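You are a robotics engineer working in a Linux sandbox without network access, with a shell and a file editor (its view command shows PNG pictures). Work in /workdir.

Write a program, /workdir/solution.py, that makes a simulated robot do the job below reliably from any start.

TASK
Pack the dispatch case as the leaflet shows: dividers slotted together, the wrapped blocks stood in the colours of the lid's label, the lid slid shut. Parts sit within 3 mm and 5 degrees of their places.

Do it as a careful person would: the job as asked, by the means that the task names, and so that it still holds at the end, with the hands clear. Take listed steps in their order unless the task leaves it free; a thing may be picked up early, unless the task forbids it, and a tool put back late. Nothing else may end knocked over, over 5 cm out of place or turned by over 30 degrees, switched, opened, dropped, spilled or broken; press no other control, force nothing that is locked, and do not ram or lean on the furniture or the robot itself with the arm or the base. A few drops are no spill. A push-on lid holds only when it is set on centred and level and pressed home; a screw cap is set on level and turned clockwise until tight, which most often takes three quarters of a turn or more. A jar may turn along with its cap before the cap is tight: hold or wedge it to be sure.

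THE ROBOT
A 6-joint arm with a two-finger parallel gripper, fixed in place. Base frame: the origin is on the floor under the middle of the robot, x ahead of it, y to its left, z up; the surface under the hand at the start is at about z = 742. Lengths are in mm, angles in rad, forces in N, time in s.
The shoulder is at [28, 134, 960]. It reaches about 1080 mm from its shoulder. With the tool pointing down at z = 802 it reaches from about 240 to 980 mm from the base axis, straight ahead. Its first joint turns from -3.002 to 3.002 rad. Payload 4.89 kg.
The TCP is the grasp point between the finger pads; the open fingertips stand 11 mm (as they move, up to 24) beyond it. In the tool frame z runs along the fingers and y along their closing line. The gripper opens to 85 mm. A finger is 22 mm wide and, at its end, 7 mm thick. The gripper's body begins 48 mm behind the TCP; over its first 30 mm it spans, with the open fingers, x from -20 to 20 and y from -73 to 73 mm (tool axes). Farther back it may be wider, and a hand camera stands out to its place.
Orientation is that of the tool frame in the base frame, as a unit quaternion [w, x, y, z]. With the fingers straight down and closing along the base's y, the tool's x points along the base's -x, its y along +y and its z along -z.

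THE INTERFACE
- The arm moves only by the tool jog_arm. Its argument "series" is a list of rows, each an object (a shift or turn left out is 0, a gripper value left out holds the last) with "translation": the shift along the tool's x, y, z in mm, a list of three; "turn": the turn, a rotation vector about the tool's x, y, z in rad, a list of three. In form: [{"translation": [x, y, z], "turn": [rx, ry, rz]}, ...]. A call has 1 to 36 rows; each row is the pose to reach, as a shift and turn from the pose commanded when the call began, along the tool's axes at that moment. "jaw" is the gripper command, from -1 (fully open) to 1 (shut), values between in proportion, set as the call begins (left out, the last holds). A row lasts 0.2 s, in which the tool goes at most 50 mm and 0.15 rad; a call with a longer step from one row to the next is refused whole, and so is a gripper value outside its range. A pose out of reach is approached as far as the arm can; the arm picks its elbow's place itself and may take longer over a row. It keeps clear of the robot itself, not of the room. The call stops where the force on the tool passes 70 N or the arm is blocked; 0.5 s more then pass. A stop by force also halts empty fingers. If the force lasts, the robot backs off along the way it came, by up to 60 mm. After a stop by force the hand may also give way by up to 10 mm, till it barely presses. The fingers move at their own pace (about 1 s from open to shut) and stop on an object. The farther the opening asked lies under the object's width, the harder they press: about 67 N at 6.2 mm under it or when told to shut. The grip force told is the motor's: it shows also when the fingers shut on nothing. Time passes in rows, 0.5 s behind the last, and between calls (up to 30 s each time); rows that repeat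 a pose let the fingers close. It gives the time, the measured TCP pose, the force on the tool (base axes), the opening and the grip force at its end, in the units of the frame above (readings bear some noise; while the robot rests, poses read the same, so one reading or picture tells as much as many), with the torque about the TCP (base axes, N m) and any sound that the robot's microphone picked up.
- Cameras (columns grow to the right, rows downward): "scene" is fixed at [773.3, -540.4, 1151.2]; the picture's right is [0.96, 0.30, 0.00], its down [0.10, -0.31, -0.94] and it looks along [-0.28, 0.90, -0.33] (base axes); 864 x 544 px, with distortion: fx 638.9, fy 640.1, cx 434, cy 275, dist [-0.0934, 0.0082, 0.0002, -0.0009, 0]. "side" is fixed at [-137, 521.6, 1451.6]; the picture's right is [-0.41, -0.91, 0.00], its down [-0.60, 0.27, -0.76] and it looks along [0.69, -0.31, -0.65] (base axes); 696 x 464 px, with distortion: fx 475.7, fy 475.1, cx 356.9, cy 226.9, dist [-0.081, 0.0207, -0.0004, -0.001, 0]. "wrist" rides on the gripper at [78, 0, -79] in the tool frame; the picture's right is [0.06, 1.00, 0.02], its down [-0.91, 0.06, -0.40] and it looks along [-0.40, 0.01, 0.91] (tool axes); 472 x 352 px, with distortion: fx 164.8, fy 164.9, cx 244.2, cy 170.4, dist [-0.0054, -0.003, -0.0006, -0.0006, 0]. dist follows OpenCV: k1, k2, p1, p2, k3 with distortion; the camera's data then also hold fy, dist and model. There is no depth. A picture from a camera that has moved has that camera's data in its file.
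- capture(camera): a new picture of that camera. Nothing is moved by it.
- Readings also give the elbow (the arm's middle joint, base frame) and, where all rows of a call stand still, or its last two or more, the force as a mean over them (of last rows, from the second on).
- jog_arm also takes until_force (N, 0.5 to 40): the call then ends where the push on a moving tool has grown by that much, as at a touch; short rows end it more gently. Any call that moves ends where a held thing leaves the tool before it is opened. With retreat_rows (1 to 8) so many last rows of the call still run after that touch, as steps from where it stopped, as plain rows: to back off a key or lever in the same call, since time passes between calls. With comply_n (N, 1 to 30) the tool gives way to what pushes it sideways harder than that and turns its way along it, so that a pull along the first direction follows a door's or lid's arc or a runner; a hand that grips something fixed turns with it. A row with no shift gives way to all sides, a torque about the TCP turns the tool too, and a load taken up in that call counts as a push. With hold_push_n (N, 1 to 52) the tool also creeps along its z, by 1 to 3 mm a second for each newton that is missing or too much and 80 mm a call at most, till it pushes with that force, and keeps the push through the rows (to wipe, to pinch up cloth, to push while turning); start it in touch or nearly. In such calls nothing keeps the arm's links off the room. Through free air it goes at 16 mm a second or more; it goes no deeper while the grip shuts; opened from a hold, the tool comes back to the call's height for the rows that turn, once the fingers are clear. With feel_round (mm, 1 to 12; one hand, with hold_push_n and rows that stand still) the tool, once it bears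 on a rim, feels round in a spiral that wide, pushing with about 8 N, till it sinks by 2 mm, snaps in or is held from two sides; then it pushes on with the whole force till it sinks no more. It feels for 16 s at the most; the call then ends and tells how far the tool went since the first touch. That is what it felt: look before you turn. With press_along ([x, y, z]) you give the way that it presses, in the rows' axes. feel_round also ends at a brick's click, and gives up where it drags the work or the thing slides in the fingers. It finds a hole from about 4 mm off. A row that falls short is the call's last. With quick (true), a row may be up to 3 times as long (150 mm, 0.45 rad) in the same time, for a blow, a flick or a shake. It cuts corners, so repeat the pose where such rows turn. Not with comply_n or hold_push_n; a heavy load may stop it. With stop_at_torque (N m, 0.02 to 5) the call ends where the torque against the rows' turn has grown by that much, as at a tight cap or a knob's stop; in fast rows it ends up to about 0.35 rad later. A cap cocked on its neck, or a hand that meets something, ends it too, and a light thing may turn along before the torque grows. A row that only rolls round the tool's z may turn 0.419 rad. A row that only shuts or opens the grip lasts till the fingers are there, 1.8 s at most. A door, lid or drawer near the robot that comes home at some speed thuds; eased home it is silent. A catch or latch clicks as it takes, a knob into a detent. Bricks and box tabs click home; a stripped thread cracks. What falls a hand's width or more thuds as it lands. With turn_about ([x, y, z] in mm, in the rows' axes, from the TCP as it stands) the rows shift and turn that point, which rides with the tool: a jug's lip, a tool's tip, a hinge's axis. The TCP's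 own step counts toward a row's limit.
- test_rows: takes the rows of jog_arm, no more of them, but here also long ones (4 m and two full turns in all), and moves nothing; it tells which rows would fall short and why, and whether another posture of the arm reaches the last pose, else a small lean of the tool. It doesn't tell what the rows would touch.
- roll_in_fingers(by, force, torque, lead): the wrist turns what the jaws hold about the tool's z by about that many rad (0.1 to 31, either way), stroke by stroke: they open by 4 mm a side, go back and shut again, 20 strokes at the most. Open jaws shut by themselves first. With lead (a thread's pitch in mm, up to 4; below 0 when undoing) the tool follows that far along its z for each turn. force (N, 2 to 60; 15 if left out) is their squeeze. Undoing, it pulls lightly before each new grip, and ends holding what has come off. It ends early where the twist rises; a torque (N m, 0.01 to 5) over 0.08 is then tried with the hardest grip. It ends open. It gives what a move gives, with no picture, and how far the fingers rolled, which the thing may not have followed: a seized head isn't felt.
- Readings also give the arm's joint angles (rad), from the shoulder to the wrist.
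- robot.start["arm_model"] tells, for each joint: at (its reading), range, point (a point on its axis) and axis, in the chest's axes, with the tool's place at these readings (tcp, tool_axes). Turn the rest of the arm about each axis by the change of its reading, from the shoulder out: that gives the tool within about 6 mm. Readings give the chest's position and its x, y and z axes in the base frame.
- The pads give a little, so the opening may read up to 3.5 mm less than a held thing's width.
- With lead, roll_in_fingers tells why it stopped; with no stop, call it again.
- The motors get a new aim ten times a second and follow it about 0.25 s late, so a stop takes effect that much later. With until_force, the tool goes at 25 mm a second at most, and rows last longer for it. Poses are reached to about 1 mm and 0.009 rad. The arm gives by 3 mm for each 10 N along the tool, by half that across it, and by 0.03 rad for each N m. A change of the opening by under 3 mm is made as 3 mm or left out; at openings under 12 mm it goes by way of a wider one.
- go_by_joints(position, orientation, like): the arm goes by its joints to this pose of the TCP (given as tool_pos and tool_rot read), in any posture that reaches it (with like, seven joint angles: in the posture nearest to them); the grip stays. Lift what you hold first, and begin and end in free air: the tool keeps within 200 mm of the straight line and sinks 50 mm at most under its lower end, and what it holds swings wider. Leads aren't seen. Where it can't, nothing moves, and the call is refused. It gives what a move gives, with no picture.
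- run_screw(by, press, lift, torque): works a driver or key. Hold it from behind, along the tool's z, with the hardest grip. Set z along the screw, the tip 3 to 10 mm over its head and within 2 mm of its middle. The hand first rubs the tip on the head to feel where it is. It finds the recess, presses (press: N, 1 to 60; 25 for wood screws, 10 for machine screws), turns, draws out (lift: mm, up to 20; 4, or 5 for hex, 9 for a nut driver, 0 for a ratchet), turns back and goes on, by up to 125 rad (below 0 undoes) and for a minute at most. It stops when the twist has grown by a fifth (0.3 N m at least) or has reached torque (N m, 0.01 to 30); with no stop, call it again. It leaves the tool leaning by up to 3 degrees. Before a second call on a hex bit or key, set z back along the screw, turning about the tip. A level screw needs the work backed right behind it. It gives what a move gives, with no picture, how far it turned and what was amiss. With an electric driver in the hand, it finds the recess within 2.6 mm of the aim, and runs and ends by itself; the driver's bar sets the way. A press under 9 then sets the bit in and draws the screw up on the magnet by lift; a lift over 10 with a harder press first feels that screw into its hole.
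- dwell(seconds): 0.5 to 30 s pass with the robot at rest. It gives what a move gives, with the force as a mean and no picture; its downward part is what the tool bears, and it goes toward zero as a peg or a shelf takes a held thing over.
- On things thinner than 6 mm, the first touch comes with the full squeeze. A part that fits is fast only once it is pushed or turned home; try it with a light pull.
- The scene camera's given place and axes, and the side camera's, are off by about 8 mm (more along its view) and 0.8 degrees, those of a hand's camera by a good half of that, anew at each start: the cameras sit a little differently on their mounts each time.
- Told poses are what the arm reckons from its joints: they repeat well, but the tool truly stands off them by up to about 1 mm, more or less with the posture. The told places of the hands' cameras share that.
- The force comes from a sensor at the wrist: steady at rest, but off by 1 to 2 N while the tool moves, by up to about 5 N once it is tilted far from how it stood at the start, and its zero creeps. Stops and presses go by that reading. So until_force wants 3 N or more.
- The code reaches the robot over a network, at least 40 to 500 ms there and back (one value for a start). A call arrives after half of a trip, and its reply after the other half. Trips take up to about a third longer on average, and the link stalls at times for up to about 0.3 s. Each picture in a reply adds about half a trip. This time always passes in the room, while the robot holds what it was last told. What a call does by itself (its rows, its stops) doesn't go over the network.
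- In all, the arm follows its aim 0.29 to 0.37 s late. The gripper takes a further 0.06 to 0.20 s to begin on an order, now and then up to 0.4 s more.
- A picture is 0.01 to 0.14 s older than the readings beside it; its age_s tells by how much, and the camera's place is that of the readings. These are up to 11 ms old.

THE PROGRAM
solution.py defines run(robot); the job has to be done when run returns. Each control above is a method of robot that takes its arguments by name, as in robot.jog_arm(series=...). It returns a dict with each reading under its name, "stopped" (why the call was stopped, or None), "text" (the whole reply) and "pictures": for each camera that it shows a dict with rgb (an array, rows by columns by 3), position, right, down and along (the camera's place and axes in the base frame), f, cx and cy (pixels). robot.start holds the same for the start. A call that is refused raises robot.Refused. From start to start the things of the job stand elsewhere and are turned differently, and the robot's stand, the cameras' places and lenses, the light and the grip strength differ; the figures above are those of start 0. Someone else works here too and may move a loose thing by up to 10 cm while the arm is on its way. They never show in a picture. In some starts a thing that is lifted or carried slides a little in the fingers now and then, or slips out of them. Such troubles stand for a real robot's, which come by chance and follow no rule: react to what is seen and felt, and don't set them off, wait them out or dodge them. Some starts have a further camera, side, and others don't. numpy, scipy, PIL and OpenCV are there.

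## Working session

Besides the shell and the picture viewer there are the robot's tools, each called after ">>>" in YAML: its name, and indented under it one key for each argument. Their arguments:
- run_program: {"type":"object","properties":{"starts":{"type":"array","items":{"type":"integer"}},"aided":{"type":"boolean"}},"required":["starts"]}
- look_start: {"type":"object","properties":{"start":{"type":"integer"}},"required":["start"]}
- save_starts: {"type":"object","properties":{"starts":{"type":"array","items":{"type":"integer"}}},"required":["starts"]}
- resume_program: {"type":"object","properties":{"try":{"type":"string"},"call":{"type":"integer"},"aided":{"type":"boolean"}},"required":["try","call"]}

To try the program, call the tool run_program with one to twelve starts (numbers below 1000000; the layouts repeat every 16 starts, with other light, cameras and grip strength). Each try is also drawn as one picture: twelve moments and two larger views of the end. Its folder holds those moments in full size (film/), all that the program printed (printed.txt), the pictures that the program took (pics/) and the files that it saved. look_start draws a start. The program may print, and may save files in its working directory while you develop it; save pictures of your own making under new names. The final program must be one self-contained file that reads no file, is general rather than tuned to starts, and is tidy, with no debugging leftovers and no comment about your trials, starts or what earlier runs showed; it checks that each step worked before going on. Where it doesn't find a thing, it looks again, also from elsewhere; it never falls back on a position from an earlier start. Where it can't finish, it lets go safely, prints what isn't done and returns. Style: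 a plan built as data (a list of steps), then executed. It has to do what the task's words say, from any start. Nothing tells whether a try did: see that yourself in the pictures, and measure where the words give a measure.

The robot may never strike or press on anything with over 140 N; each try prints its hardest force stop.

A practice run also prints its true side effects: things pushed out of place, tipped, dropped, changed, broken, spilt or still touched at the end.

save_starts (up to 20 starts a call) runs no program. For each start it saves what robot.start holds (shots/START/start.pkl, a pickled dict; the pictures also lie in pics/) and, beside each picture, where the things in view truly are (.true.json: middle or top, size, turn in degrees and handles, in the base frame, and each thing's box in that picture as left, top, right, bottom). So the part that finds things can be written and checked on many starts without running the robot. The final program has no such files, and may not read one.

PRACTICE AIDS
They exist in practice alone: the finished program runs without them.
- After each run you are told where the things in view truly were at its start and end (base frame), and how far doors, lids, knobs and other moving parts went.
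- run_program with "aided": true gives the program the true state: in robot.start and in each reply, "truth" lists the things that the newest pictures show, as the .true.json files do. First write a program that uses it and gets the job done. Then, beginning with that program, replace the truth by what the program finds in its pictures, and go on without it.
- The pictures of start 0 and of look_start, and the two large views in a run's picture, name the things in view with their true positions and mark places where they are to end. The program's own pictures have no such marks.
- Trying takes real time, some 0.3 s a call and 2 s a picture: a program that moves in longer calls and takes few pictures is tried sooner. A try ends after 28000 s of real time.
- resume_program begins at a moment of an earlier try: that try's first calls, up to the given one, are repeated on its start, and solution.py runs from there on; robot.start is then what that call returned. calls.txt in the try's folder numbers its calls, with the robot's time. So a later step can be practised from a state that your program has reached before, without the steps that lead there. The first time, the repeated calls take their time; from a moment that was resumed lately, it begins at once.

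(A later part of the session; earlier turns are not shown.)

View /workdir/dev/a.png

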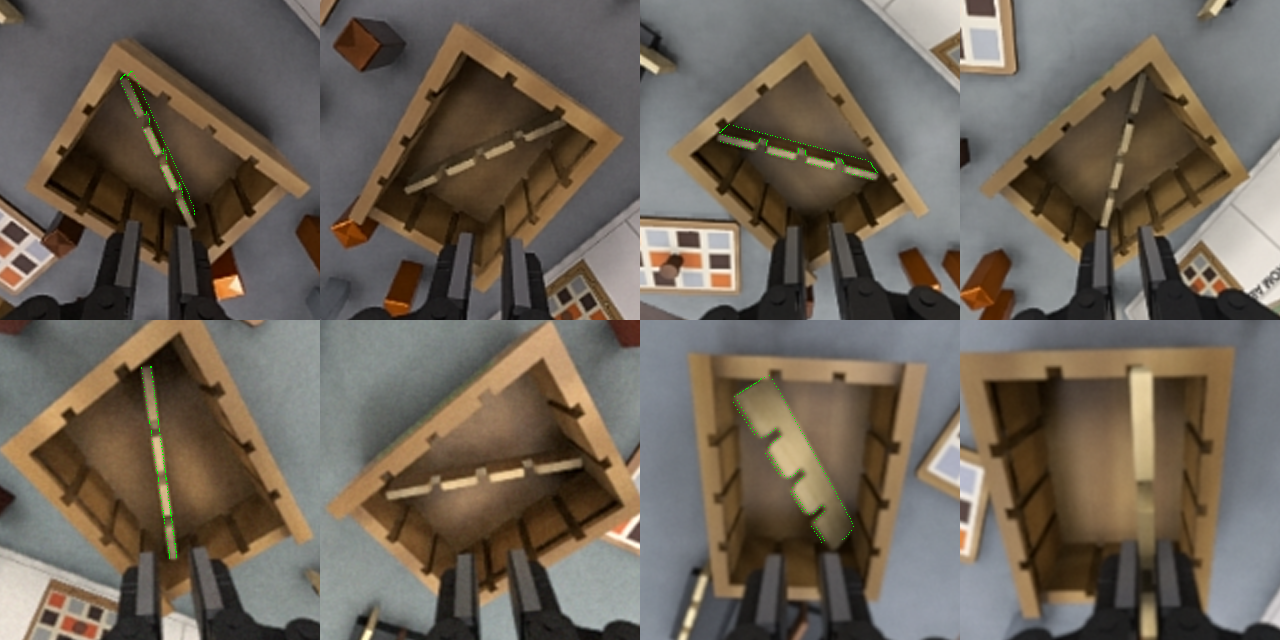

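```bash
cd /workdir && wc -l src/*.py && cat src/p4_bench.py
```

```text
  207 src/p1_arm.py
  220 src/p2_shapes.py
  347 src/p3_vision.py
  377 src/p4_bench.py
  795 src/p5_skills.py
   47 src/p6_plan.py
 1993 total


# ---------------------------------------------------------------- the bench

BENCH_Z = 742.0
CRUISE = 175.0
CAMERA_OUT = 80.0
JOINT_BALL = np.array([60 * np.divide(way, np.linalg.norm(way)) for way in product((-1, 0, 1), repeat=3) if any(way)])
ON_BENCH, ANY_WAY = (6, 6, 0, 0, 0, 0.15, 0), (5, 5, 5, 0.15, 0.15, 0.15, 0)
SEARCHES = {  # kind: the turn that leaves it alike, the heights of its foot, the least score that it is seen with
    "long": (PI, (0, 4), 0.48), "short": (PI, (0, 4), 0.48), "block": (PI / 2, (0,), 0.28),
}
LEDGES = (0, 7, 15, 37, 58, 69, 81)     # the heights at which a dropped part may lie
FALLEN_SURE = 0.55                      # the least score of a fallen part in a close look


class Bench:
    """Knows what stands where, from the pictures of the hand camera, and moves the hand about above it all."""

    def __init__(self, robot, arm):
        self.robot, self.arm = robot, arm
        self.bracket, self.mount = inv(arm.pose) @ told_pose(robot.start["pictures"]["wrist"]), np.eye(4)
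        self.z, self.scale, self.ground = BENCH_Z, 1.0, np.zeros(3)
        self.case = self.leaflet = self.rack = self.grid = self.heights = None
        self.palettes, self.label = dict(TONES), {}
        self.loose = []         # parts on the bench
        self.packed = []        # parts in the case, in its frame
        self.held = None        # the part in the hand, in the tool's frame
        self.doubtful = []      # what seemed a part from afar, but not from near by
        self.missing = set()    # the kinds of which a part may have fallen over
        self.mishaps = []       # the places where something went wrong, the latest first
        self.keep_free = []     # the places round which the hand needs room

    def model(self, kind):
        return Thing(kind, np.eye(4), self.scale)

    @property
    def lid(self):
        return next((part for part in self.loose if part.kind == "lid"), None)

    def wanted(self, kind):
        """How many parts of a kind are still to be packed."""
        return COUNTS[kind] - sum(part.kind == kind for part in self.packed)

    def things(self, *ignored):
        """All known things but the ignored ones; what is packed goes with the case."""
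        known = [self.case, self.leaflet, self.rack] + self.loose
        things = [thing for thing in known if thing and thing not in ignored]
        return things + [part.moved(self.case.pose) for part in self.packed if self.case in things]

    def over_case(self, point):
        return all(np.abs(apply(inv(self.case.pose), point)[:2]) < np.multiply((CASE_X, CASE_Y), self.scale))

    def forget(self, *parts):
        self.loose = [part for part in self.loose if part not in parts]

    # ---- room to move

    def bulk(self, tool, opening):
        """Points all over the hand and the wrist joints."""
        joints = self.arm.wrist(tool)[:, None] + JOINT_BALL
        return np.vstack([apply(tool, hand_points(round(opening))), *joints])

    def load(self, tool):
        """Points all over the hand as it is now and what it holds."""
        points = self.bulk(tool, self.arm.opening)
        return np.vstack([points, self.held.moved(tool).outline()]) if self.held else points

    def clearance(self, points, *ignored):
        """How far the points keep from the known things."""
        return min(thing.distances(points).min() for thing in self.things(*ignored))

    def crowding(self, points):
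        """How deep the points may reach into things that are no part of the job."""
        cells = (points[:, 1::-1] - self.grid[0, 0, 1::-1]) / (self.grid[0, 1, 0] - self.grid[0, 0, 0])
        heights = map_coordinates(self.heights, cells.T, order=0, mode="nearest")
        return (heights - np.abs(points[:, 2] - self.z)).max(initial=0.0)

    def free_spots(self, radius, count=10):
        """Places of the bare bench, well within reach, that leave the most room round a part of that radius."""
        cells = self.grid.reshape(-1, 3)
        room = cv2.distanceTransform(np.uint8(self.heights == 0), cv2.DIST_L2, 5).ravel() * 5
        room = np.min([room] + [thing.distances(cells + 4 * UP) for thing in self.things()], axis=0)
        cost = np.linalg.norm(cells[:, :2] - self.arm.aim[:2, 3], axis=1) - 15 * np.minimum(room - radius, 45)
        cost += 20 * np.maximum(0, np.abs(np.linalg.norm(cells[:, :2] - self.arm.shoulder[:2], axis=1) - 650) - 190)
        cost += sum(5 * np.maximum(0, 200 - np.linalg.norm(cells - place, axis=1)) for place in self.keep_free)
        spots = []
        for _ in range(count):
            spots.append(cells[cost.argmin()])
            cost[np.linalg.norm(cells - spots[-1], axis=1) < 30] = np.inf
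        return spots

    def cruise(self, *tools):
        """The height of the TCP at which the hand, turned as in any of these poses, passes over everything."""
        hang = max(tool[2, 3] - self.load(tool)[:, 2].min() for tool in tools)
        top = max([self.z + RIM] + [part.outline()[:, 2].max() for part in self.loose])
        return max(self.z + CRUISE, top + hang + 20)

    def rise(self):
        for _ in range(2):
            lack = self.cruise(self.arm.aim) - self.arm.aim[2, 3]
            if lack > 1:
                self.arm.move(self.arm.within_reach(shift(z=lack) @ self.arm.aim), step=25)

    def passable(self, tool):
        grazes = self.leaflet and self.leaflet.distances(self.load(tool)[::5]).min() < 20
        return self.arm.posture(tool)[1] > 3 and not grazes

    def travel(self, goal, **options):
        """Goes up, across and down to the goal, keeping in front of the leaflet."""
        arm = self.arm
        level = self.cruise(arm.aim, *arm.path(arm.aim, goal))
        start, over = (arm.within_reach(shift(z=max(0.0, level - pose[2, 3])) @ pose) for pose in (arm.aim, goal))
        for back in range(0, 160, 30):
            corners = [start, arm.nearer(start, back), arm.nearer(over, back), over]
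            if all(map(self.passable, arm.path(*corners[1:3]))):
                break
        across = [pose for a, b in zip(corners, corners[1:]) for pose in arm.path(a, b)]
        if not arm.follow(arm.path(arm.aim, start, 25) + across + arm.path(over, goal, 25) + [goal], **options):
            raise Trouble("the arm was stopped on its way")

    # ---- looking

    def look(self):
        picture = self.robot.capture(camera="wrist")["pictures"]["wrist"]
        view = View(picture, self.bracket, self.mount, self.arm.opening)
        view.balance(self.ground, self.z)
        view.covers = self.things(self.leaflet)
        view.covers += [self.held.moved(view.tool)] if self.held else []
        return view

    def look_from(self, xy, height, roll=0.0, lean=0.0):
        """A view with the TCP over `xy`, or as near as the arm gets; at roll 0 the camera is on the robot's side."""
        pose = pointing_down(*xy, self.z + height, self.arm.bearing(xy) + PI + roll, lean)
        pose = self.arm.nearer(pose, min(0.0, np.linalg.norm(xy - self.arm.shoulder[:2]) - LEAST_REACH))
        if self.held:
            pose[2, 3] = max(pose[2, 3], self.cruise(pose))
        self.travel(self.arm.within_reach(pose, 30))
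        return self.look()

    def circle(self, xy, height=CRUISE, count=4):
        return [self.look_from(xy, height, roll) for roll in np.linspace(-2.3, 2.3, count)]

    def sweep(self, wide=False):
        """Views all along the bench, from in front of the leaflet."""
        middle = apply(inv(self.leaflet.pose), self.case.pose[:3, 3])[0]
        way, side = (1.3, 1) if wide else (1.0, -1)
        stops = [(x - side * CAMERA_OUT, -200, side * PI / 2, 0.0) for x in (-240, -80, 80, 230, 380)]
        stops += [(x, -190, 0.0, 0.15) for x in (420, 220, 20, -200)]
        return [self.look_from(apply(self.leaflet.pose, (middle + way * x, y, 0))[:2], 190, roll, lean)
                for x, y, roll, lean in stops]

    # ---- finding things

    def colour_of(self, thing, views):
        return colour_name(tone_of(thing, views), self.palettes[thing.kind]) if thing.kind in SWATCHES else ""

    def find_lid(self, views, middle, radius, spread=ON_BENCH, height=0):
        lid = best_fit(candidates(self.model("lid"), views, middle, radius, self.z + height, 4, cell=3), views, spread)
        return lid if lid and lid.score > 0.45 else None

    def find_case(self, views, middle, radius):
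        guesses = candidates(self.model("case"), views, middle, radius, self.z, 3, cell=3, period=2 * PI)
        guesses += [guess.nudged(turn(z=PI)) for guess in guesses]
        if self.packed:     # under the lid, its two ends look alike
            guesses = [guess for guess in guesses if guess.pose[:, 0] @ self.case.pose[:, 0] > 0]
        case = best_fit(filter(None, guesses + [self.case]), views)
        if not case or case.score < 0.4:
            raise Trouble("the case is not to be seen")
        self.case = case
        for view in views:
            view.covers = [cover for cover in view.covers if cover.kind != "case"] + [case]

    @staticmethod
    def fit_leaflet(foot, views, shifts, scales):
        """The leaflet, made as long as all good fits together: a printed border can pass for one of its ends."""
        guesses = [replace(foot.nudged(shift(x=along)), scale=scale) for along, scale in product(shifts, scales)]
        fits = [settle(guess, views, (30, 8, 0, 0, 0, 0.04, 0.1), (16, 10, 6, 3, 1.5)) for guess in [foot] + guesses]
        best = surest_first(fits)[0]
        along = [apply(inv(best.pose), fit.outline())[:, 0] for fit in fits if fit.score > best.score - 0.06]
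        middle, half = (np.min(along) + np.max(along)) / 2, np.ptp(along) / 2
        return replace(best.nudged(shift(x=middle)), scale=half / LEAFLET_HALF)

    def find_leaflet(self, views):
        model, away = Thing("leaflet", np.eye(4)), unit(self.arm.bearing(self.case.xy))
        feet = candidates(model, views, self.case.xy + 120 * away, 220, self.z, 30, 4, cover=self.case)
        feet = [foot.nudged(turn(z=PI * (foot.pose[:2, 1] @ away < 0))) for foot in feet]
        feet = [foot for foot in feet if (foot.xy - self.case.xy) @ foot.pose[:2, 1] > 55]
        feet = [foot for foot in feet if self.colour_of(foot, views)][:3] + feet[:12:3]
        fits = [self.fit_leaflet(foot, views, (-30, 30), (0.92,)) for foot in feet]
        leaflet = max(fits, key=lambda fit: fit.score + 0.15 * bool(self.colour_of(fit, views)), default=None)
        if not leaflet or leaflet.score < 0.35:
            raise Trouble("the leaflet is not to be seen")
        self.leaflet = leaflet

    def find_rack(self, views):
        places = [part.xy for part in self.loose if part.kind in NOTCHES][:5] or [self.case.xy]
        rack = best_fit(candidates(self.model("rack"), views, np.median(places, axis=0), 110, self.z, 3), views)
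        return rack if rack and rack.score > 0.4 else None

    def find_standing(self, kind, views):
        """What seem to be parts of a kind, standing on the bench or in the rack."""
        period, feet, least = SEARCHES[kind]
        for foot in feet:
            for guess in candidates(self.model(kind), views, self.case.xy, 560, self.z + foot, 150, period=period):
                if guess.score > 0.8 * least and self.colour_of(guess, views):
                    part = self.refit(guess, views)
                    score, colour = part.score * np.sqrt(guess.score), self.colour_of(part, views)
                    if score > least and colour and abs(part.pose[2, 3] - guess.pose[2, 3]) < 3:
                        yield replace(part, score=score / (1 + sum(map(part.may_be, self.doubtful))), colour=colour)

    def admit(self, parts):
        """Adds those of the standing parts that are clear of all known things, the surest first."""
        for part in surest_first(parts):
            if self.clearance(part.points(SWATCHES[part.kind])) > 8:
                self.loose.append(part)

    def locate(self, *guesses):
        """A fallen part as close views from all sides show it; level, if it may lie flat on the bench."""
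        views = self.circle(guesses[0].centre[:2])
        part = best_fit(guesses, views, ANY_WAY, (7, 5, 3, 2, 1.5), guesses[0].middle)
        flat = part.resting(up_axis(part.pose))
        yaw = yaw_of(part.pose @ inv(flat.pose))
        level = self.refit(flat.moved(shift(*part.centre[:2], self.z) @ turn(z=yaw)), views)
        part = level if level.score > part.score - 0.05 else part
        return replace(part, colour=self.colour_of(part, views) or part.colour)

    def could_lie(self, part, slack):
        """Whether a part is above the bench, clear of all but the slotted rack, and mostly open to view from above."""
        points = part.outline()
        hidden = np.any([thing.hides(part.centre + 300 * UP, points) for thing in self.things()], axis=0)
        return min(self.clearance(points, self.rack), points[:, 2].min() - self.z) > -slack and hidden.mean() < 0.5

    def bear_out(self, guesses, views):
        """The first of the likeliest guesses at a fallen part that a close look bears out, or None."""
        def likeliest(parts, slack):
            parts = (replace(part, colour=self.colour_of(part, views)) for part in surest_first(parts))
            return (part for part in parts if part.colour and self.could_lie(part, slack))

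        fits = [best_fit([guess, guess.flipped()], views, ANY_WAY, (6, 4, 2.5, 1.5), guess.middle)
                for guess in islice(likeliest(guesses, 15), 40)]
        tried = []
        for guess in likeliest(fits, 5):
            if guess.score > 0.35 and len(tried) < 3 and not any(map(guess.may_be, tried + self.loose)):
                tried.append(guess)
                part = self.locate(guess, guess.flipped())
                if part.score > FALLEN_SURE and self.could_lie(part, 5):
                    return part
        return None

    def find_fallen(self, kind, views):
        """A fallen part of the kind, or None. It may lie any way round near a mishap, or flat anywhere."""
        flat, erect = self.model(kind).resting((0, 1, 0)), replace(self.model(kind), fallen=True)
        for place in self.mishaps:
            near, site = self.circle(place), shift(*place, self.z + 40) @ turn(z=yaw_of(self.case.pose))
            guesses = slanted_candidates(flat, near, site, (0.35, 0.7, 1.05, 1.4))
            part = self.bear_out(guesses, near) or self.bear_out(slanted_candidates(erect, near, site, (0.4,)), near)
            if part:
                return part
        for view in views:
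            view.covers = self.things(self.leaflet)
        guesses = [candidates(flat, views, self.case.xy, 480, self.z + height, 16, 2.5) for height in LEDGES]
        return self.bear_out(sum(guesses, []), views)

    def note_mishap(self, place):
        self.mishaps = [place] + [other for other in self.mishaps if np.linalg.norm(other - place) > 60][:3]

    @staticmethod
    def refit(part, views):
        """The part, fitted to the views without tilting it."""
        if part.kind in NOTCHES and not part.fallen:
            return best_fit([part.nudged(shift(x=x)) for x in (0, -5, 5)], views, (4, 4, 1.5, 0, 0, 0.1, 0))
        return settle(part, views, pivot=inv(part.pose) @ shift(*part.centre))

    def take_stock(self, views):
        """Finds the case and all loose parts anew, and how high everything else on the bench stands."""
        self.find_case(views, self.case.xy, 150)
        self.leaflet = self.fit_leaflet(self.leaflet, views, (-70, -35, 0, 35, 70), (0.87, 1.0))
        lids = (self.find_lid(views, self.case.xy, 450, ANY_WAY if height else ON_BENCH, height) for height in LEDGES)
        self.loose += islice(filter(None, lids), 1)
        standing = [part for kind in filter(self.wanted, COUNTS) for part in self.find_standing(kind, views)]
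        self.admit(part for part in standing if part.score > SEARCHES[part.kind][2] + 0.07)
        self.rack = self.rack or self.find_rack(views)
        for kind in self.missing.intersection(COUNTS):
            if sum(part.kind == kind for part in self.loose) < self.wanted(kind):
                self.loose += filter(None, [self.find_fallen(kind, views)])
        self.missing.clear()
        self.admit(standing)
        self.grid = plane_grid(self.case.xy, 620, self.z, 5)
        heights, cells = relief(views, self.grid, self.case), self.grid.reshape(-1, 3) + 4 * UP
        for thing in self.things():
            heights[thing.distances(cells).reshape(heights.shape) < 12] = 0
        self.heights = cv2.dilate(heights, np.ones((3, 3), np.uint8))

    def survey(self, wide=False):
        self.loose = [part for part in self.loose if part.fallen]
        self.take_stock(self.sweep(wide))

    def check_case(self, view, least=0.6):
        """Follows small shifts of the case."""
        guesses = [self.case.nudged(shift(x, y)) for x, y in ((0, 0), (7, 0), (-7, 0), (0, 7), (0, -7))]
        case = best_fit(guesses, [view], (5, 5, 0, 0, 0, 0.05, 0), (6, 3, 2, 1.5))
        if case.score < least:
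            raise Trouble("the case is not where it was")
        self.case = case

    # ---- the first look round

    def spot_lid(self):
        """Looks for the lid from high up, first where the scene camera points."""
        scene = self.robot.start["pictures"]["scene"]
        eye, along = np.array(scene["position"]), np.array(scene["along"])
        bearing = self.arm.bearing(eye + along * (self.z + 60 - eye[2]) / along[2])
        for aside in (0.0, 0.5, -0.5, -1.0, 0.1, 1.0):
            view = self.look_from(self.arm.shoulder[:2] + 480 * unit(bearing + aside), 300, lean=0.2)
            lid = self.find_lid([view], view.pose[:2, 3], 450, (8, 8, 15, 0, 0, 0.1, 0))
            if lid:
                return lid, view
        raise Trouble("the lid is not to be seen")

    def calibrate(self, things, views, reaches):
        score = calibrate(self.mount, list(product(things, views)), reaches)
        if score < 0.45:
            self.mount[:] = np.eye(4)
            raise Trouble("the views don't agree")
        self.z, self.scale = things[0].pose[2, 3], things[0].scale

    def get_bearings(self):
        """Finds everything, reads the label, and measures the camera's mount, the bench's height and the scale."""
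        self.case, self.rack, self.heights, self.loose = None, None, None, []
        lid, lookout = self.spot_lid()
        over = lid.xy + 30 * unit(self.arm.bearing(lid.xy))
        views = [lookout] + [self.look_from(over, 135, roll) for roll in (-2.4, -0.9, 0.7, 2.2)]
        self.calibrate([lid], views, (10, 8, 6, 4, 2.5, 1.5))
        ring = lid.points([[(*unit(angle) * (115, 95), 0) for angle in np.linspace(0, 2 * PI, 60)]])
        around = np.vstack([colours[seen] for colours, seen in (view.colours(ring) for view in views)])
        self.ground = np.log(np.median(around, axis=0) + 10)
        for view in views:
            view.balance(self.ground, self.z)
        self.label = read_label(lid, views)
        if not all(self.label.values()):
            raise Trouble("the label can't be read")
        self.find_case(views, lid.xy, 380)
        over = self.case.xy - 70 * unit(self.arm.bearing(self.case.xy))
        views += [self.look_from(over, 190, roll) for roll in (PI / 2, -PI / 2)]
        self.find_leaflet(views)
        sweep = self.sweep()
        self.calibrate([lid, self.case], views + sweep, (4, 2.5, 1.5, 1.5))
        self.leaflet.pose[2, 3] = self.z
        self.take_stock(sweep)
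        self.learn_wrappers(sweep)

    def right_way_round(self, lid):
        """Those of the lid's twins in which its label reads as it did at first."""
        view = self.look_from(lid.xy + CAMERA_OUT * unit(self.arm.bearing(lid.xy)), CRUISE)
        faults = {twin: sum(colour not in ("", self.label[cell]) for cell, colour in read_label(twin, [view]).items())
                  for twin in lid.twins()}
        return [twin for twin in faults if faults[twin] == min(faults.values())]

    def learn_wrappers(self, views):
        """Measures how the wrappers look in this light: from silver over dark to copper they are ever redder."""
        palette = TONES["block"]
        names = np.array(sorted(self.label.values(), key=lambda name: palette[name][1]))
        blocks = [part for part in self.loose if part.kind == "block"]
        if len(blocks) >= len(names):
            tones = np.array(sorted((tone_of(block, views) for block in blocks[:len(names)]), key=lambda tone: tone[1]))
            self.palettes["block"] = {name: (*np.median(tones[names == name], axis=0), *palette[name][2:])
                                      for name in set(self.label.values())}
            for block in blocks:
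                block.colour = self.colour_of(block, views)

    def raise_by(self, error):
        """Takes up a felt error of height: everything seen, and so the camera too, is that much higher."""
        self.z += error
        for thing in self.things():
            thing.pose = shift(z=error) @ thing.pose
        self.mount[:] = inv(self.bracket) @ shift(z=-error) @ self.bracket @ self.mount
```

```bash
cd /workdir && ./build.sh final && wc -l solution.py && cat build.sh && cat dev/t_in.py dev/state.py dev/dropin.py
```

```text
1993 solution.py
1993 solution.py
#!/bin/bash
cd /workdir; if [ "$1" = final ]; then cat src/p*.py > solution.py; else cat src/p*.py dev/tail.py $1 > solution.py; fi; python3 -c "import solution" && wc -l solution.py
from state import *
ims=[]
for name,c,yaw in [('047_start3084',(553,422),-61),('047_start9',(219,752),16),('047_start3118',(618,321),-102),('047_start5',(316,716),53)]:
    R=Run(name); P=packer(name,'long divider 1'); b=P.bench; S,T=pickle.load(open(R.d+'/states.pkl','rb'))
    t=[t for n in sorted(T) if 48<=n<80 for t in T[n] if t['name']=='long divider' and np.hypot(*np.subtract(t['centre'][:2],c))<30][-1]
    ns=[n for n in sorted(R.meta) if n>48]; V=[R.view(n) for n in ns[:30]]
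    V=[v for v in V if np.linalg.norm(v.tool[:2,3]-c)<40][-4:]
    g=replace(b.model('long'),fallen=True); G=[g.moved(shift(*t['centre'])@turn(z=np.radians(t['yaw']))@turn(x=a)@inv(g.middle)) for a in np.arange(12)*PI/6]
    s=best_fit(G,V,ANY_WAY,(7,5,3,2,1.5),g.middle); r=inv(b.case.pose)@s.pose
    print(name,[v.n for v in V],t['centre'],t['yaw'],t['tilt'],'->',s.centre,r[:3,0],r[:3,2],round(s.score,2),repr(b.colour_of(s,V)),b.could_lie(s,5))
    for v in V[:2]:
        im=draw(v,[s] if v is V[0] else [],2,False); x,y=(v.pixels(apply(inv(v.pose),s.centre))*2).astype(int); ims.append(im[y-150:y+170,x-160:x+160])
mont(ims,'/workdir/dev/a.png',4)
from lib import *
def unflat(x):
    if isinstance(x,tuple) and x and x[0]=='THING': return Thing(**x[1])
    if isinstance(x,list): return [unflat(y) for y in x]
    if isinstance(x,dict): return {k:unflat(v) for k,v in x.items()}
    return x
def packer(run,step):
    S,TR=pickle.load(open(f'/workdir/runs/{run}/states.pkl','rb'))
    name=[k for k in S if step in k][0]; n,blob=S[name]
    d=unflat(pickle.loads(blob)); self=Packer.__new__(Packer)
    a=self.arm=Arm.__new__(Arm); a.robot=None; a.shoulder=d.pop('shoulder'); a.aim=d.pop('aim'); a.pose=a.aim.copy(); a.opening=30
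    b=self.bench=Bench.__new__(Bench); g=d.pop('gridmid'); b.rack=None; b.mishaps=[]; b.keep_free=[]; b.__dict__.update(d); b.robot=None; b.arm=a; b.grid=plane_grid(g[:2],620,g[2],5)
    self.hand=Hand(b); self.seen_in_cell=False
    return self
def topmap(b,extra=(),k=3):
    im=cv2.applyColorMap(np.uint8(b.heights*1.7),cv2.COLORMAP_BONE); im=cv2.resize(im,None,fx=k,fy=k,interpolation=cv2.INTER_NEAREST)
    for ts,c in ((b.things(),(0,255,0)),(extra,(0,0,255))):
        for t in ts:
            P=t.outline() if isinstance(t,Thing) else t
            for u in (((P[:,:2]-b.grid[0,0,:2])/5+.5)*k).astype(int): cv2.circle(im,tuple(map(int,u)),0,c,-1)
    return im[::-1]
# fault injection: drops dividers into the case
import os as _os
_RNG=np.random.default_rng(int.from_bytes(_os.urandom(4),'big'))
_DROPPED=set()
_hold_over=Packer.hold_over
def _ho(self,place,above):
    key=tuple(place[:2,3].round()); b=self.bench
    if key not in _DROPPED:
        _DROPPED.add(key); yaw=_RNG.choice([-1,1])*_RNG.uniform(*_YAW)
        at=b.case.pose@shift(*_RNG.normal(0,_SD,2),_RNG.uniform(100,125))@turn(z=yaw_of(place)+yaw)
        b.travel(min((at@turn(z=k)@inv(b.held.pose) for k in (0,PI)),key=lambda t:abs(self.arm.posture(t)[0])))
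        print('INJECT',round(yaw,2)); self.arm.move_by((*_RNG.normal(0,8,2),0),step=5,jaw=jaw_command(16)); self.arm.jaws(0); raise Trouble('dropped')
    return _hold_over(self,place,above)
Packer.hold_over=_ho
_plan3=plan
def plan(): return _plan3()[:_STEPS]
_STEPS,_YAW,_SD=2,(0.5,0.62),1.5
ATTEMPTS=5
```

```bash
cd /workdir && sed -n 1,400p src/p5_skills.py
```

```text
# ---------------------------------------------------------------- handling the parts

@dataclass(frozen=True)
class Hold:
    """How a kind of thing is held."""
    width: float            # between the pads
    tips: float             # the height of the fingertips on it
    room: float             # how much wider the jaws open
    sure: float             # the least share of its edges that a close look must bear out
    slant: float = -12.0    # how much higher the fingertips go for each rad that the hand leans
    play: tuple = ()        # how far it may sit off in the fingers: x, y, z and the turns about them
    sits: float = 0.0       # the least share of its edges that shows when it sits well there


DIVIDER_HOLD = Hold(BOARD, DIVIDER_TOP - 13, 16, 0.62, play=(0, 0.3, 0, 0, 0, 0.004))
HOLDS = {
    "long": DIVIDER_HOLD,
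    "short": DIVIDER_HOLD,
    "block": Hold(BLOCK_SIDE, BLOCK_TOP - 12, 12, 0.36, play=(1, 0, 1, 0, 0.02, 0), sits=0.25),
    "lid": Hold(KNOB_WIDTH, 10, 20, 0.6, FINGER_HALF, play=(2, 1, 4, 0.02, 0.03, 0.05), sits=0.6),
    "case": Hold(WALL, RIM - 10, 12, 0.6),
}
FALLEN_PLAY = (1, 0.3, 1, 0, 0.04, 0.004)
PROP_ANGLE = 0.12
SOFT_SQUEEZE = 0.68     # how far under its width a block is gripped: from 1 mm on, the jaws would dent it
RELEASE_ROOM = 4.0
HOVER = 55.0
SAG = 12.0              # how far a part may slide down in the fingers and still be held
LEANS = (0.0, 0.25, -0.25, 0.45, -0.45, 0.65, -0.65, 0.85, -0.85)
QUARTERS = np.arange(4) * PI / 2
TURNINGS = (  # a divider's axis that is up before and after, its width in the jaws, the tips' depth along both axes
    ((0, 1, 0), (1, 0, 0), DIVIDER_TOP, (5.2, 30)), ((0, -1, 0), (1, 0, 0), DIVIDER_TOP, (5.2, 30)),
    ((0, 0, -1), (1, 0, 0), BOARD, (24, 18)), ((1, 0, 0), (0, 0, 1), BOARD, (18, 24)),
)


@dataclass
class Grip:
    pose: np.ndarray        # of the tool, in the frame of the part
    width: float
    rank: float = 0.0       # 0 for the upright grip; higher the more slanted it is and the more grips must follow
    up: tuple = (0, 0, 1)   # the part's axis that points up when it is set down from this grip


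class Hand:
    """Takes parts from the bench, however they lie, and sets them down."""

    def __init__(self, bench):
        self.bench, self.arm = bench, bench.arm
        self.grip = self.taken_at = None
        self.thwarted = []          # where the TCP was bound when the fingers failed to get round a fallen part
        self.left_at_case = False   # whether the part that was last fetched left the hand over the case

    # ---- choosing a grip

    def upright_grip(self, kind, yaw=0.0, lean=0.0, x=0.0):
        scale = self.bench.scale
        width, height = HOLDS[kind].width * scale, HOLDS[kind].tips * scale + 3 + HOLDS[kind].slant * abs(lean)
        return Grip(pointing_down(x * scale, 0, height, yaw, lean) @ shift(z=3 - fingertip(width)), width, abs(lean))

    def turning_grips(self, part):
        """Slanted grips that turn a divider up by a quarter turn: first onto its end, and from there onto its foot."""
        for (*axes, width, depths), lean, side in product(TURNINGS, (0.45, 0.62, 0.79, 0.95), (1, -1)):
            axes, width = np.array(axes, float), width * part.scale
            corner = axes.sum(0) * np.ptp(part.shape.boxes[0], axis=0) / 2 * part.scale - depths @ axes
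            y, z = side * np.cross(*axes), -unit(lean) @ axes
            tips = part.middle @ shift(*corner + FINGER_HALF * unit(PI / 2 - lean) @ axes)
            tips[:3, :3] = np.column_stack([np.cross(y, z), y, z])
            pose = tips @ shift(z=-fingertip(width))
            if self.headroom(part.resting(axes[1]).pose @ pose, width) > 0:
                yield Grip(pose, width, 2 - axes[1, 2] + abs(lean - 0.79), tuple(axes[1]))

    def grips(self, part):
        """The ways to take a part from above."""
        grips = [self.upright_grip(part.kind, lean=lean) for lean in LEANS]
        if part.fallen and part.kind in NOTCHES:
            grips += self.turning_grips(part)
        for grip in grips:
            tool = part.pose @ grip.pose
            tried = part.fallen and any(np.linalg.norm(tool[:3, 3] - place) < 20 for place in self.thwarted)
            if tool[2, 2] < -0.55 and not tried:
                yield grip

    @staticmethod
    def headroom(tool, opening):
        """The height of the hand's lowest point, less a margin that grows away from the fingertips."""
        points = hand_points(round(opening))
        return (apply(tool, points)[:, 2] - 0.1 * np.maximum(0, -points[:, 2])).min()

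    def merit(self, tool, opening, *ignored):
        """How well the hand can stand at a pose; below 0 it can't."""
        bench = self.bench
        if not self.arm.reaches(tool, backed_off(tool, HOVER + 15)) or self.headroom(tool, opening) < bench.z:
            return -100.0
        points = bench.bulk(tool, opening)
        room = bench.clearance(points, *ignored) - 1.3
        drawbacks = bench.crowding(points) / 40 + 0.1 * self.arm.posture(tool)[0] ** 2
        return min(room, 4.0) / (1 + drawbacks) if room > 0 else room

    def best_grip(self, parts, *ignored):
        """The best grip of the lowest rank that there is room for, as (part, its twin, grip), or None."""
        def merit(part, twin, grip):
            tool, openings = twin.pose @ grip.pose, (grip.width + HOLDS[part.kind].room, grip.width)
            return min(self.merit(tool, opening, part, *ignored) for opening in openings) * (1 + part.score)

        options = [(part, twin, grip) for part in parts for twin in part.twins() for grip in self.grips(twin)]
        for _, group in groupby(sorted(options, key=lambda option: option[2].rank), lambda option: option[2].rank):
            best = max(group, key=lambda option: merit(*option))
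            if merit(*best) > 0:
                return best
        return None

    # ---- taking and letting go

    def inspect(self, part, grip):
        """Looks at a part closely from several sides, ending above the grip, and corrects its place and colour."""
        bench, opening = self.bench, grip.width + HOLDS[part.kind].room
        if part.fallen:
            seen, sure = bench.locate(part), FALLEN_SURE - 0.05
        else:
            hover = shift(z=HOVER) @ part.pose @ grip.pose
            aside = max(hover @ turn(z=PI / 2), hover @ turn(z=-PI / 2), key=lambda tool: self.merit(tool, opening))
            views = []
            for tool in [aside, hover] if self.merit(aside, opening) > 0 else [hover]:
                bench.travel(tool, jaw=jaw_command(opening))
                views.append(bench.look())
            seen, sure = bench.refit(part, views), HOLDS[part.kind].sure
            seen.colour = bench.colour_of(seen, views)
        if seen.score < sure:
            bench.doubtful.append(part)
            bench.forget(part)
            raise Trouble("the part is not where it was")
        part.pose, part.colour = seen.pose, seen.colour
        if part.fallen:
            bench.travel(backed_off(part.pose @ grip.pose, HOVER), jaw=jaw_command(opening))

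    def holding(self):
        held = self.bench.held
        if held and held.kind == "block":
            return self.arm.mean_squeeze() > 0.35
        return bool(held) and self.arm.squeeze > 5 and abs(self.arm.opening + 1 - self.grip.width) < 3.2

    def close_on(self, kind, width):
        """Shuts the jaws on a part. A block is first squared up, then pinched till a light grip takes."""
        arm = self.arm
        if kind != "block":
            return arm.jaws(width - 3 if width > 30 else 0)
        arm.jaws(width - 0.2)
        for enough in np.linspace(1.4, 0.6, 6):
            arm.jaws(width + RELEASE_ROOM)
            arm.jaws(width - SOFT_SQUEEZE)
            if arm.squeeze > enough and arm.mean_squeeze() > enough - 0.2:
                break

    def grasp(self, part, grip):
        """Goes down from above the grip and closes on the part."""
        arm, goal = self.arm, part.pose @ grip.pose
        if not (arm.move(backed_off(goal, 24), step=15, rest=1) and arm.move(goal, step=4, until_force=6)):
            self.thwarted += [goal[:3, 3]] if part.fallen else []
            arm.move(backed_off(goal, 40), step=10)
            raise Trouble("the fingers met something on the way down")
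        self.seize(part, grip)

    def seize(self, part, grip):
        bench, off = self.bench, inv(part.pose @ grip.pose) @ self.arm.pose
        self.close_on(part.kind, grip.width)
        self.grip, self.taken_at = grip, part.centre[:2]
        bench.forget(part)
        bench.held = replace(part, pose=inv(grip.pose @ shift(x=off[0, 3], z=off[2, 3]) @ turn(y=rotvec(off)[1])))
        if not self.holding():
            self.let_go()
            raise Trouble("the fingers didn't close on the part")

    def lift(self):
        self.arm.move_by(20 * UP, step=7)
        self.check_grip()

    def release_opening(self):
        return max(13.0, self.grip.width + RELEASE_ROOM)

    def let_go(self, wider=0.0):
        """Opens the jaws a little, and further if they still press on something."""
        arm = self.arm
        arm.jaws(self.release_opening() + wider)
        if arm.squeeze > 2:
            arm.jaws(arm.opening + 2 * RELEASE_ROOM)
        self.left_at_case = self.bench.over_case(arm.pose[:3, 3])
        self.bench.held = None

    def find_held(self, view, slide=0.0, tilt=0.0):
        """The held part as the view shows it in the fingers, supposing that it has slid and tilted by about so much."""
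        held, pads = self.bench.held, shift(z=fingertip(self.arm.opening) - 6)
        play = FALLEN_PLAY if held.fallen else HOLDS[held.kind].play
        guess = held.moved(view.tool @ pads @ shift(z=slide) @ turn(y=tilt) @ inv(pads))
        return settle(guess, [view], (*play, 0), (6, 4, 2.5, 1.5), inv(held.pose) @ pads).moved(inv(view.tool))

    def check_grip(self):
        if not self.holding():
            raise Trouble("the part has slipped out of the fingers")

    def check_held(self, view):
        """The held part as the view shows it, provided that it still sits about as it was taken."""
        self.check_grip()
        seen = self.find_held(view)
        if seen.score < HOLDS[seen.kind].sits:
            raise Trouble("the part has shifted in the fingers")
        return seen

    def search_held(self, view):
        """The held part as a view against the bare bench shows it, however a block or the lid may have shifted."""
        self.check_grip()
        as_taken = self.find_held(view)
        if as_taken.kind in NOTCHES:
            return as_taken
        shifts = product(range(-12, 13, 4), np.linspace(-0.24, 0.24, 5))
        shifted = surest_first(self.find_held(view, *by) for by in shifts)[0]
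        return shifted if shifted.score > as_taken.score + 0.15 else as_taken

    def places(self, model):
        """Where a part may be set down. A divider would hardly stand on its end, so it is leant against the case."""
        bench = self.bench
        if not model.on_end:
            spots = bench.free_spots(np.linalg.norm(model.outline()[:, :2], axis=1).max())
            return [model.moved(shift(*spot) @ turn(z=yaw)) for spot in spots for yaw in np.arange(8) * PI / 4]
        out = RIM * np.tan(PROP_ANGLE) + BOARD / 2 + 2
        feet = [turn(z=yaw) @ shift(along, (across + out) * bench.scale, 0.4) @ turn(x=PROP_ANGLE)
                for yaw, across, half in ((PI, CASE_Y, CASE_X), (PI / 2, CASE_X, CASE_Y), (0, CASE_Y, CASE_X))
                for along in np.linspace(22 - half, half - 22, 5)]
        return [model.moved(bench.case.pose @ foot @ turn(z=flip)) for foot in feet for flip in (0, PI)]

    def set_down(self):
        """Stands the held part on a free place of the bench."""
        bench, arm, held = self.bench, self.arm, self.bench.held

        def merit(place):
            room = bench.clearance(place.outline(), place.on_end and bench.case) - 10
            hand = self.merit(place.pose @ inv(held.pose), self.release_opening() + 6)
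            return min(room, hand) / (1 + bench.crowding(place.outline()) / 5)

        def leads_on(place):
            choice = self.best_grip([place])
            return choice and choice[2].rank <= 1.5 * place.fallen

        places = self.places(held.resting(self.grip.up))
        merits = np.array([merit(place) for place in places]) * np.linspace(1, 0.7, len(places))
        places = [places[k] for k in np.argsort(-merits) if merits[k] > 0]
        if not places:
            raise Trouble("there is no room to set the part down")
        place = next(filter(leads_on, places), places[0])
        bench.travel(shift(z=HOVER + 10) @ place.pose @ inv(held.pose))
        view, before = bench.look(), bench.case.pose
        if place.on_end:
            bench.check_case(view, 0.45)
            place = place.moved(bench.case.pose @ inv(before))
        goal = place.pose @ inv(self.search_held(view).pose)
        near = shift(z=SAG) @ goal
        arm.move(shift(z=HOVER + 7) @ goal)
        arm.follow(arm.path(arm.aim, near, 5) + arm.path(near, shift(z=-1) @ goal, 1), until_force=4)
        if held.kind in NOTCHES and not place.on_end and arm.pose[2, 3] > goal[2, 3] + 3:
            arm.move(goal, step=1.5, until_force=18)      # levels a divider that hangs askew
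        self.let_go(wider=6)
        arm.move_by(40 * UP, step=8)
        bench.loose.append(place)

    # ---- making room

    def roomier_place(self, thing, grips, yaws, suits):
        """The nearest pose to which a thing can be drawn so that `suits()` holds with a little to spare, and the best
        of the grips for that."""
        bench, start, pivot, outline = self.bench, thing.pose, shift(*thing.centre), thing.outline()
        body = np.vstack([outline + np.outer(bench.z + 2 - outline[:, 2], down * UP) for down in (0.25, 0.6, 1)])

        def motion(x, y, yaw):
            return pivot @ shift(x, y) @ turn(z=yaw) @ inv(pivot)

        def gaps(points):
            return np.array([other.distances(points).min() for other in bench.things(thing)])

        def passes(move):
            points = apply(motion(*move), body)
            return all(gaps(points) > least) and not bench.crowding(points[thing.distances(points) > 35])

        def merit(grip, pose):
            return self.merit(pose @ grip.pose, 2 * grip.width, thing)

        least = np.minimum(3, gaps(body) - 1)
        grips = [grip for grip in grips if merit(grip, start) > 0]
        grips.sort(key=lambda grip: (grip.rank, -merit(grip, start)))
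        ticks = 40 * np.sinh(np.linspace(-2, 2, 21))
        moves = np.array(list(product(ticks, ticks, yaws)))
        for move in sorted(moves, key=lambda move: np.linalg.norm(move * (1, 1, 50))):
            if grips and all(passes(move * part) for part in (1, 0.75, 0.5, 0.25)):
                thing.pose, goal = motion(*0.9 * move) @ start, motion(*move) @ start
                grip = suits() and next((grip for grip in grips if merit(grip, goal) > 0), None)
                thing.pose = start
                if grip:
                    return goal, grip
        raise NoRoom("there is no room to move things aside")

    def draw_case(self, suits):
        """Draws the case a little way over the bench by its end wall."""
        bench = self.bench
        grips = [self.upright_grip("case", yaw, x=WALL / 2 - CASE_X) for yaw in QUARTERS[1::2]]
        goal, grip = self.roomier_place(bench.case, grips, (0, -0.25, 0.25, -0.45, 0.45), suits)
        self.inspect(bench.case, grip)
        self.grasp(bench.case, grip)
        self.arm.move(goal @ grip.pose, step=3, rest=1, until_force=20)
        self.let_go(wider=6)
        self.arm.move_by(30 * UP, step=10)
        bench.case.pose = goal
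        bench.find_case([bench.look_from(bench.case.xy, CRUISE, roll) for roll in (-1, 1)], bench.case.xy, 150)

    def draw_out(self, part):
        """Sets the shut fingers on a flat divider and draws it to where it can be taken."""
        bench, arm = self.bench, self.arm
        top, along = part.centre + BOARD / 2 * UP, np.arctan2(part.pose[1, 0], part.pose[0, 0])
        grips = [Grip(inv(part.pose) @ pointing_down(*top + FINGER_HALF * abs(lean) * UP, along + yaw, lean)
                      @ shift(z=-fingertip(0)), 0, abs(lean)) for lean, yaw in product(LEANS[:5], QUARTERS)]
        goal, grip = self.roomier_place(part, grips, (0,), lambda: self.best_grip([part]))
        contact = part.pose @ grip.pose
        bench.travel(shift(z=HOVER) @ contact, jaw=1.0)
        if not arm.move(shift(z=-5) @ contact, step=3, until_force=4):
            down = (-contact[2, :3]).tolist()
            arm.move_by((goal - part.pose)[:3, 3], step=2, rest=1, hold_push_n=6, press_along=down)
        arm.move_by(30 * UP, step=10, rest=2)
        arm.aim = arm.pose.copy()
        bench.forget(part)
        bench.note_mishap(arm.pose[:2, 3])
        bench.missing.add(part.kind)
        bench.survey()

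    def fish_out(self, part):
        """Takes out a divider that leans across the case's floor: one pad swings its upper edge up till it stands."""
        bench, arm, scale = self.bench, self.arm, part.scale
        part.pose = bench.locate(part).pose
        up, along = np.copysign(1, part.pose[2, 2]), np.arctan2(part.pose[1, 0], part.pose[0, 0])
        frame = shift(*part.centre) @ turn(z=along)
        _, out, rise = up * (inv(frame) @ part.pose)[:3, 2]
        slope, side = np.arctan2(rise, abs(out)), np.copysign(1, out)
        opening = np.clip(6 + 10 * np.tan(PI / 2 - slope), 16, 40)
        foot = (BOARD * unit(slope - PI / 2) - DIVIDER_TOP * unit(slope)) * scale / 2

        def tool(x, yaw, angle, gap, depth):
            y, z = foot + DIVIDER_TOP * scale * unit(angle) + (gap - opening / 2, fingertip(opening) - depth)
            return frame @ pointing_down(x, side * y, z, yaw)

        at = max(product(range(-20, 21, 4), (0, PI)), key=lambda at: self.merit(tool(*at, slope, 2, 4), opening, part))
        beside, raised = tool(*at, slope, 2, 4), tool(*at, 1.1, -2, 10)
        bench.travel(shift(z=RIM) @ beside, jaw=jaw_command(opening))
        arm.move(beside, step=3, until_force=6)
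        if arm.pose[2, 3] > beside[2, 3] + 4:
            raise Trouble("the hand can't get at the part")
        swing = [tool(*at, angle, -2, 4) for angle in np.linspace(slope, 1.1, 10)]
        arm.follow(arm.path(arm.aim, swing[0], 2) + swing + arm.path(swing[-1], raised, 2), until_force=12)
        righted = part.resting((0, 0, up)).moved(shift(*arm.aim[:2, 3], bench.z + FLOOR * scale) @ turn(z=along))
        bench.forget(part)
        self.seize(righted, Grip(inv(righted.pose) @ arm.aim, BOARD * scale, up=(0, 0, up)))
        arm.move_by(RIM * UP, step=5, until_force=10)
        self.set_down()

    def clear_way_to(self, *parts):
        """Gets a fallen divider into the open; else moves what keeps the hand from a part: a neighbour or the case."""
        bench = self.bench
        for part in parts:
            if part.kind in NOTCHES and bench.over_case(part.centre) and abs(part.pose[2, 0]) < 0.35:
                return self.fish_out(part)
        parts = [part for part in parts if not bench.over_case(part.centre)]
        bench.keep_free = [part.centre for part in parts]
        for part in parts:
            if part.kind in NOTCHES and abs(part.pose[2, 1]) > 0.95 and part.centre[2] < bench.z + RACK_TOP + BOARD:
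                with suppress(NoRoom):
                    return self.draw_out(part)
        for part in parts:
            others = [other for other in bench.loose if other is not part]
            others = sorted(others, key=lambda other: other.distances(part.outline()).min())[:5]
            if self.best_grip([part], *others):
                culprits = [other for other in others if self.best_grip([part], other)] + others
                choice = next(filter(None, (self.best_grip([other]) for other in culprits)), None)
                if choice:
                    return self.take(*choice) and self.set_down()
            elif self.best_grip([part], bench.case, *others):
                with suppress(NoRoom):
                    return self.draw_case(lambda: self.best_grip([part], *others))
        raise Trouble("the hand can't get at the part")

    # ---- fetching

    def take(self, part, twin, grip):
        """Takes and lifts a part, unless it proves to be of another colour from near by. Returns whether it did."""
        part.pose, expected = twin.pose, part.colour
        self.inspect(part, grip)
        if part.colour == expected:
            self.grasp(part, grip)
            self.lift()
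        return part.colour == expected

    def fetch(self, kind, colour, wanted):
        """Takes one of the `wanted` likeliest parts of a kind and colour, upright and with the hand upright.
```

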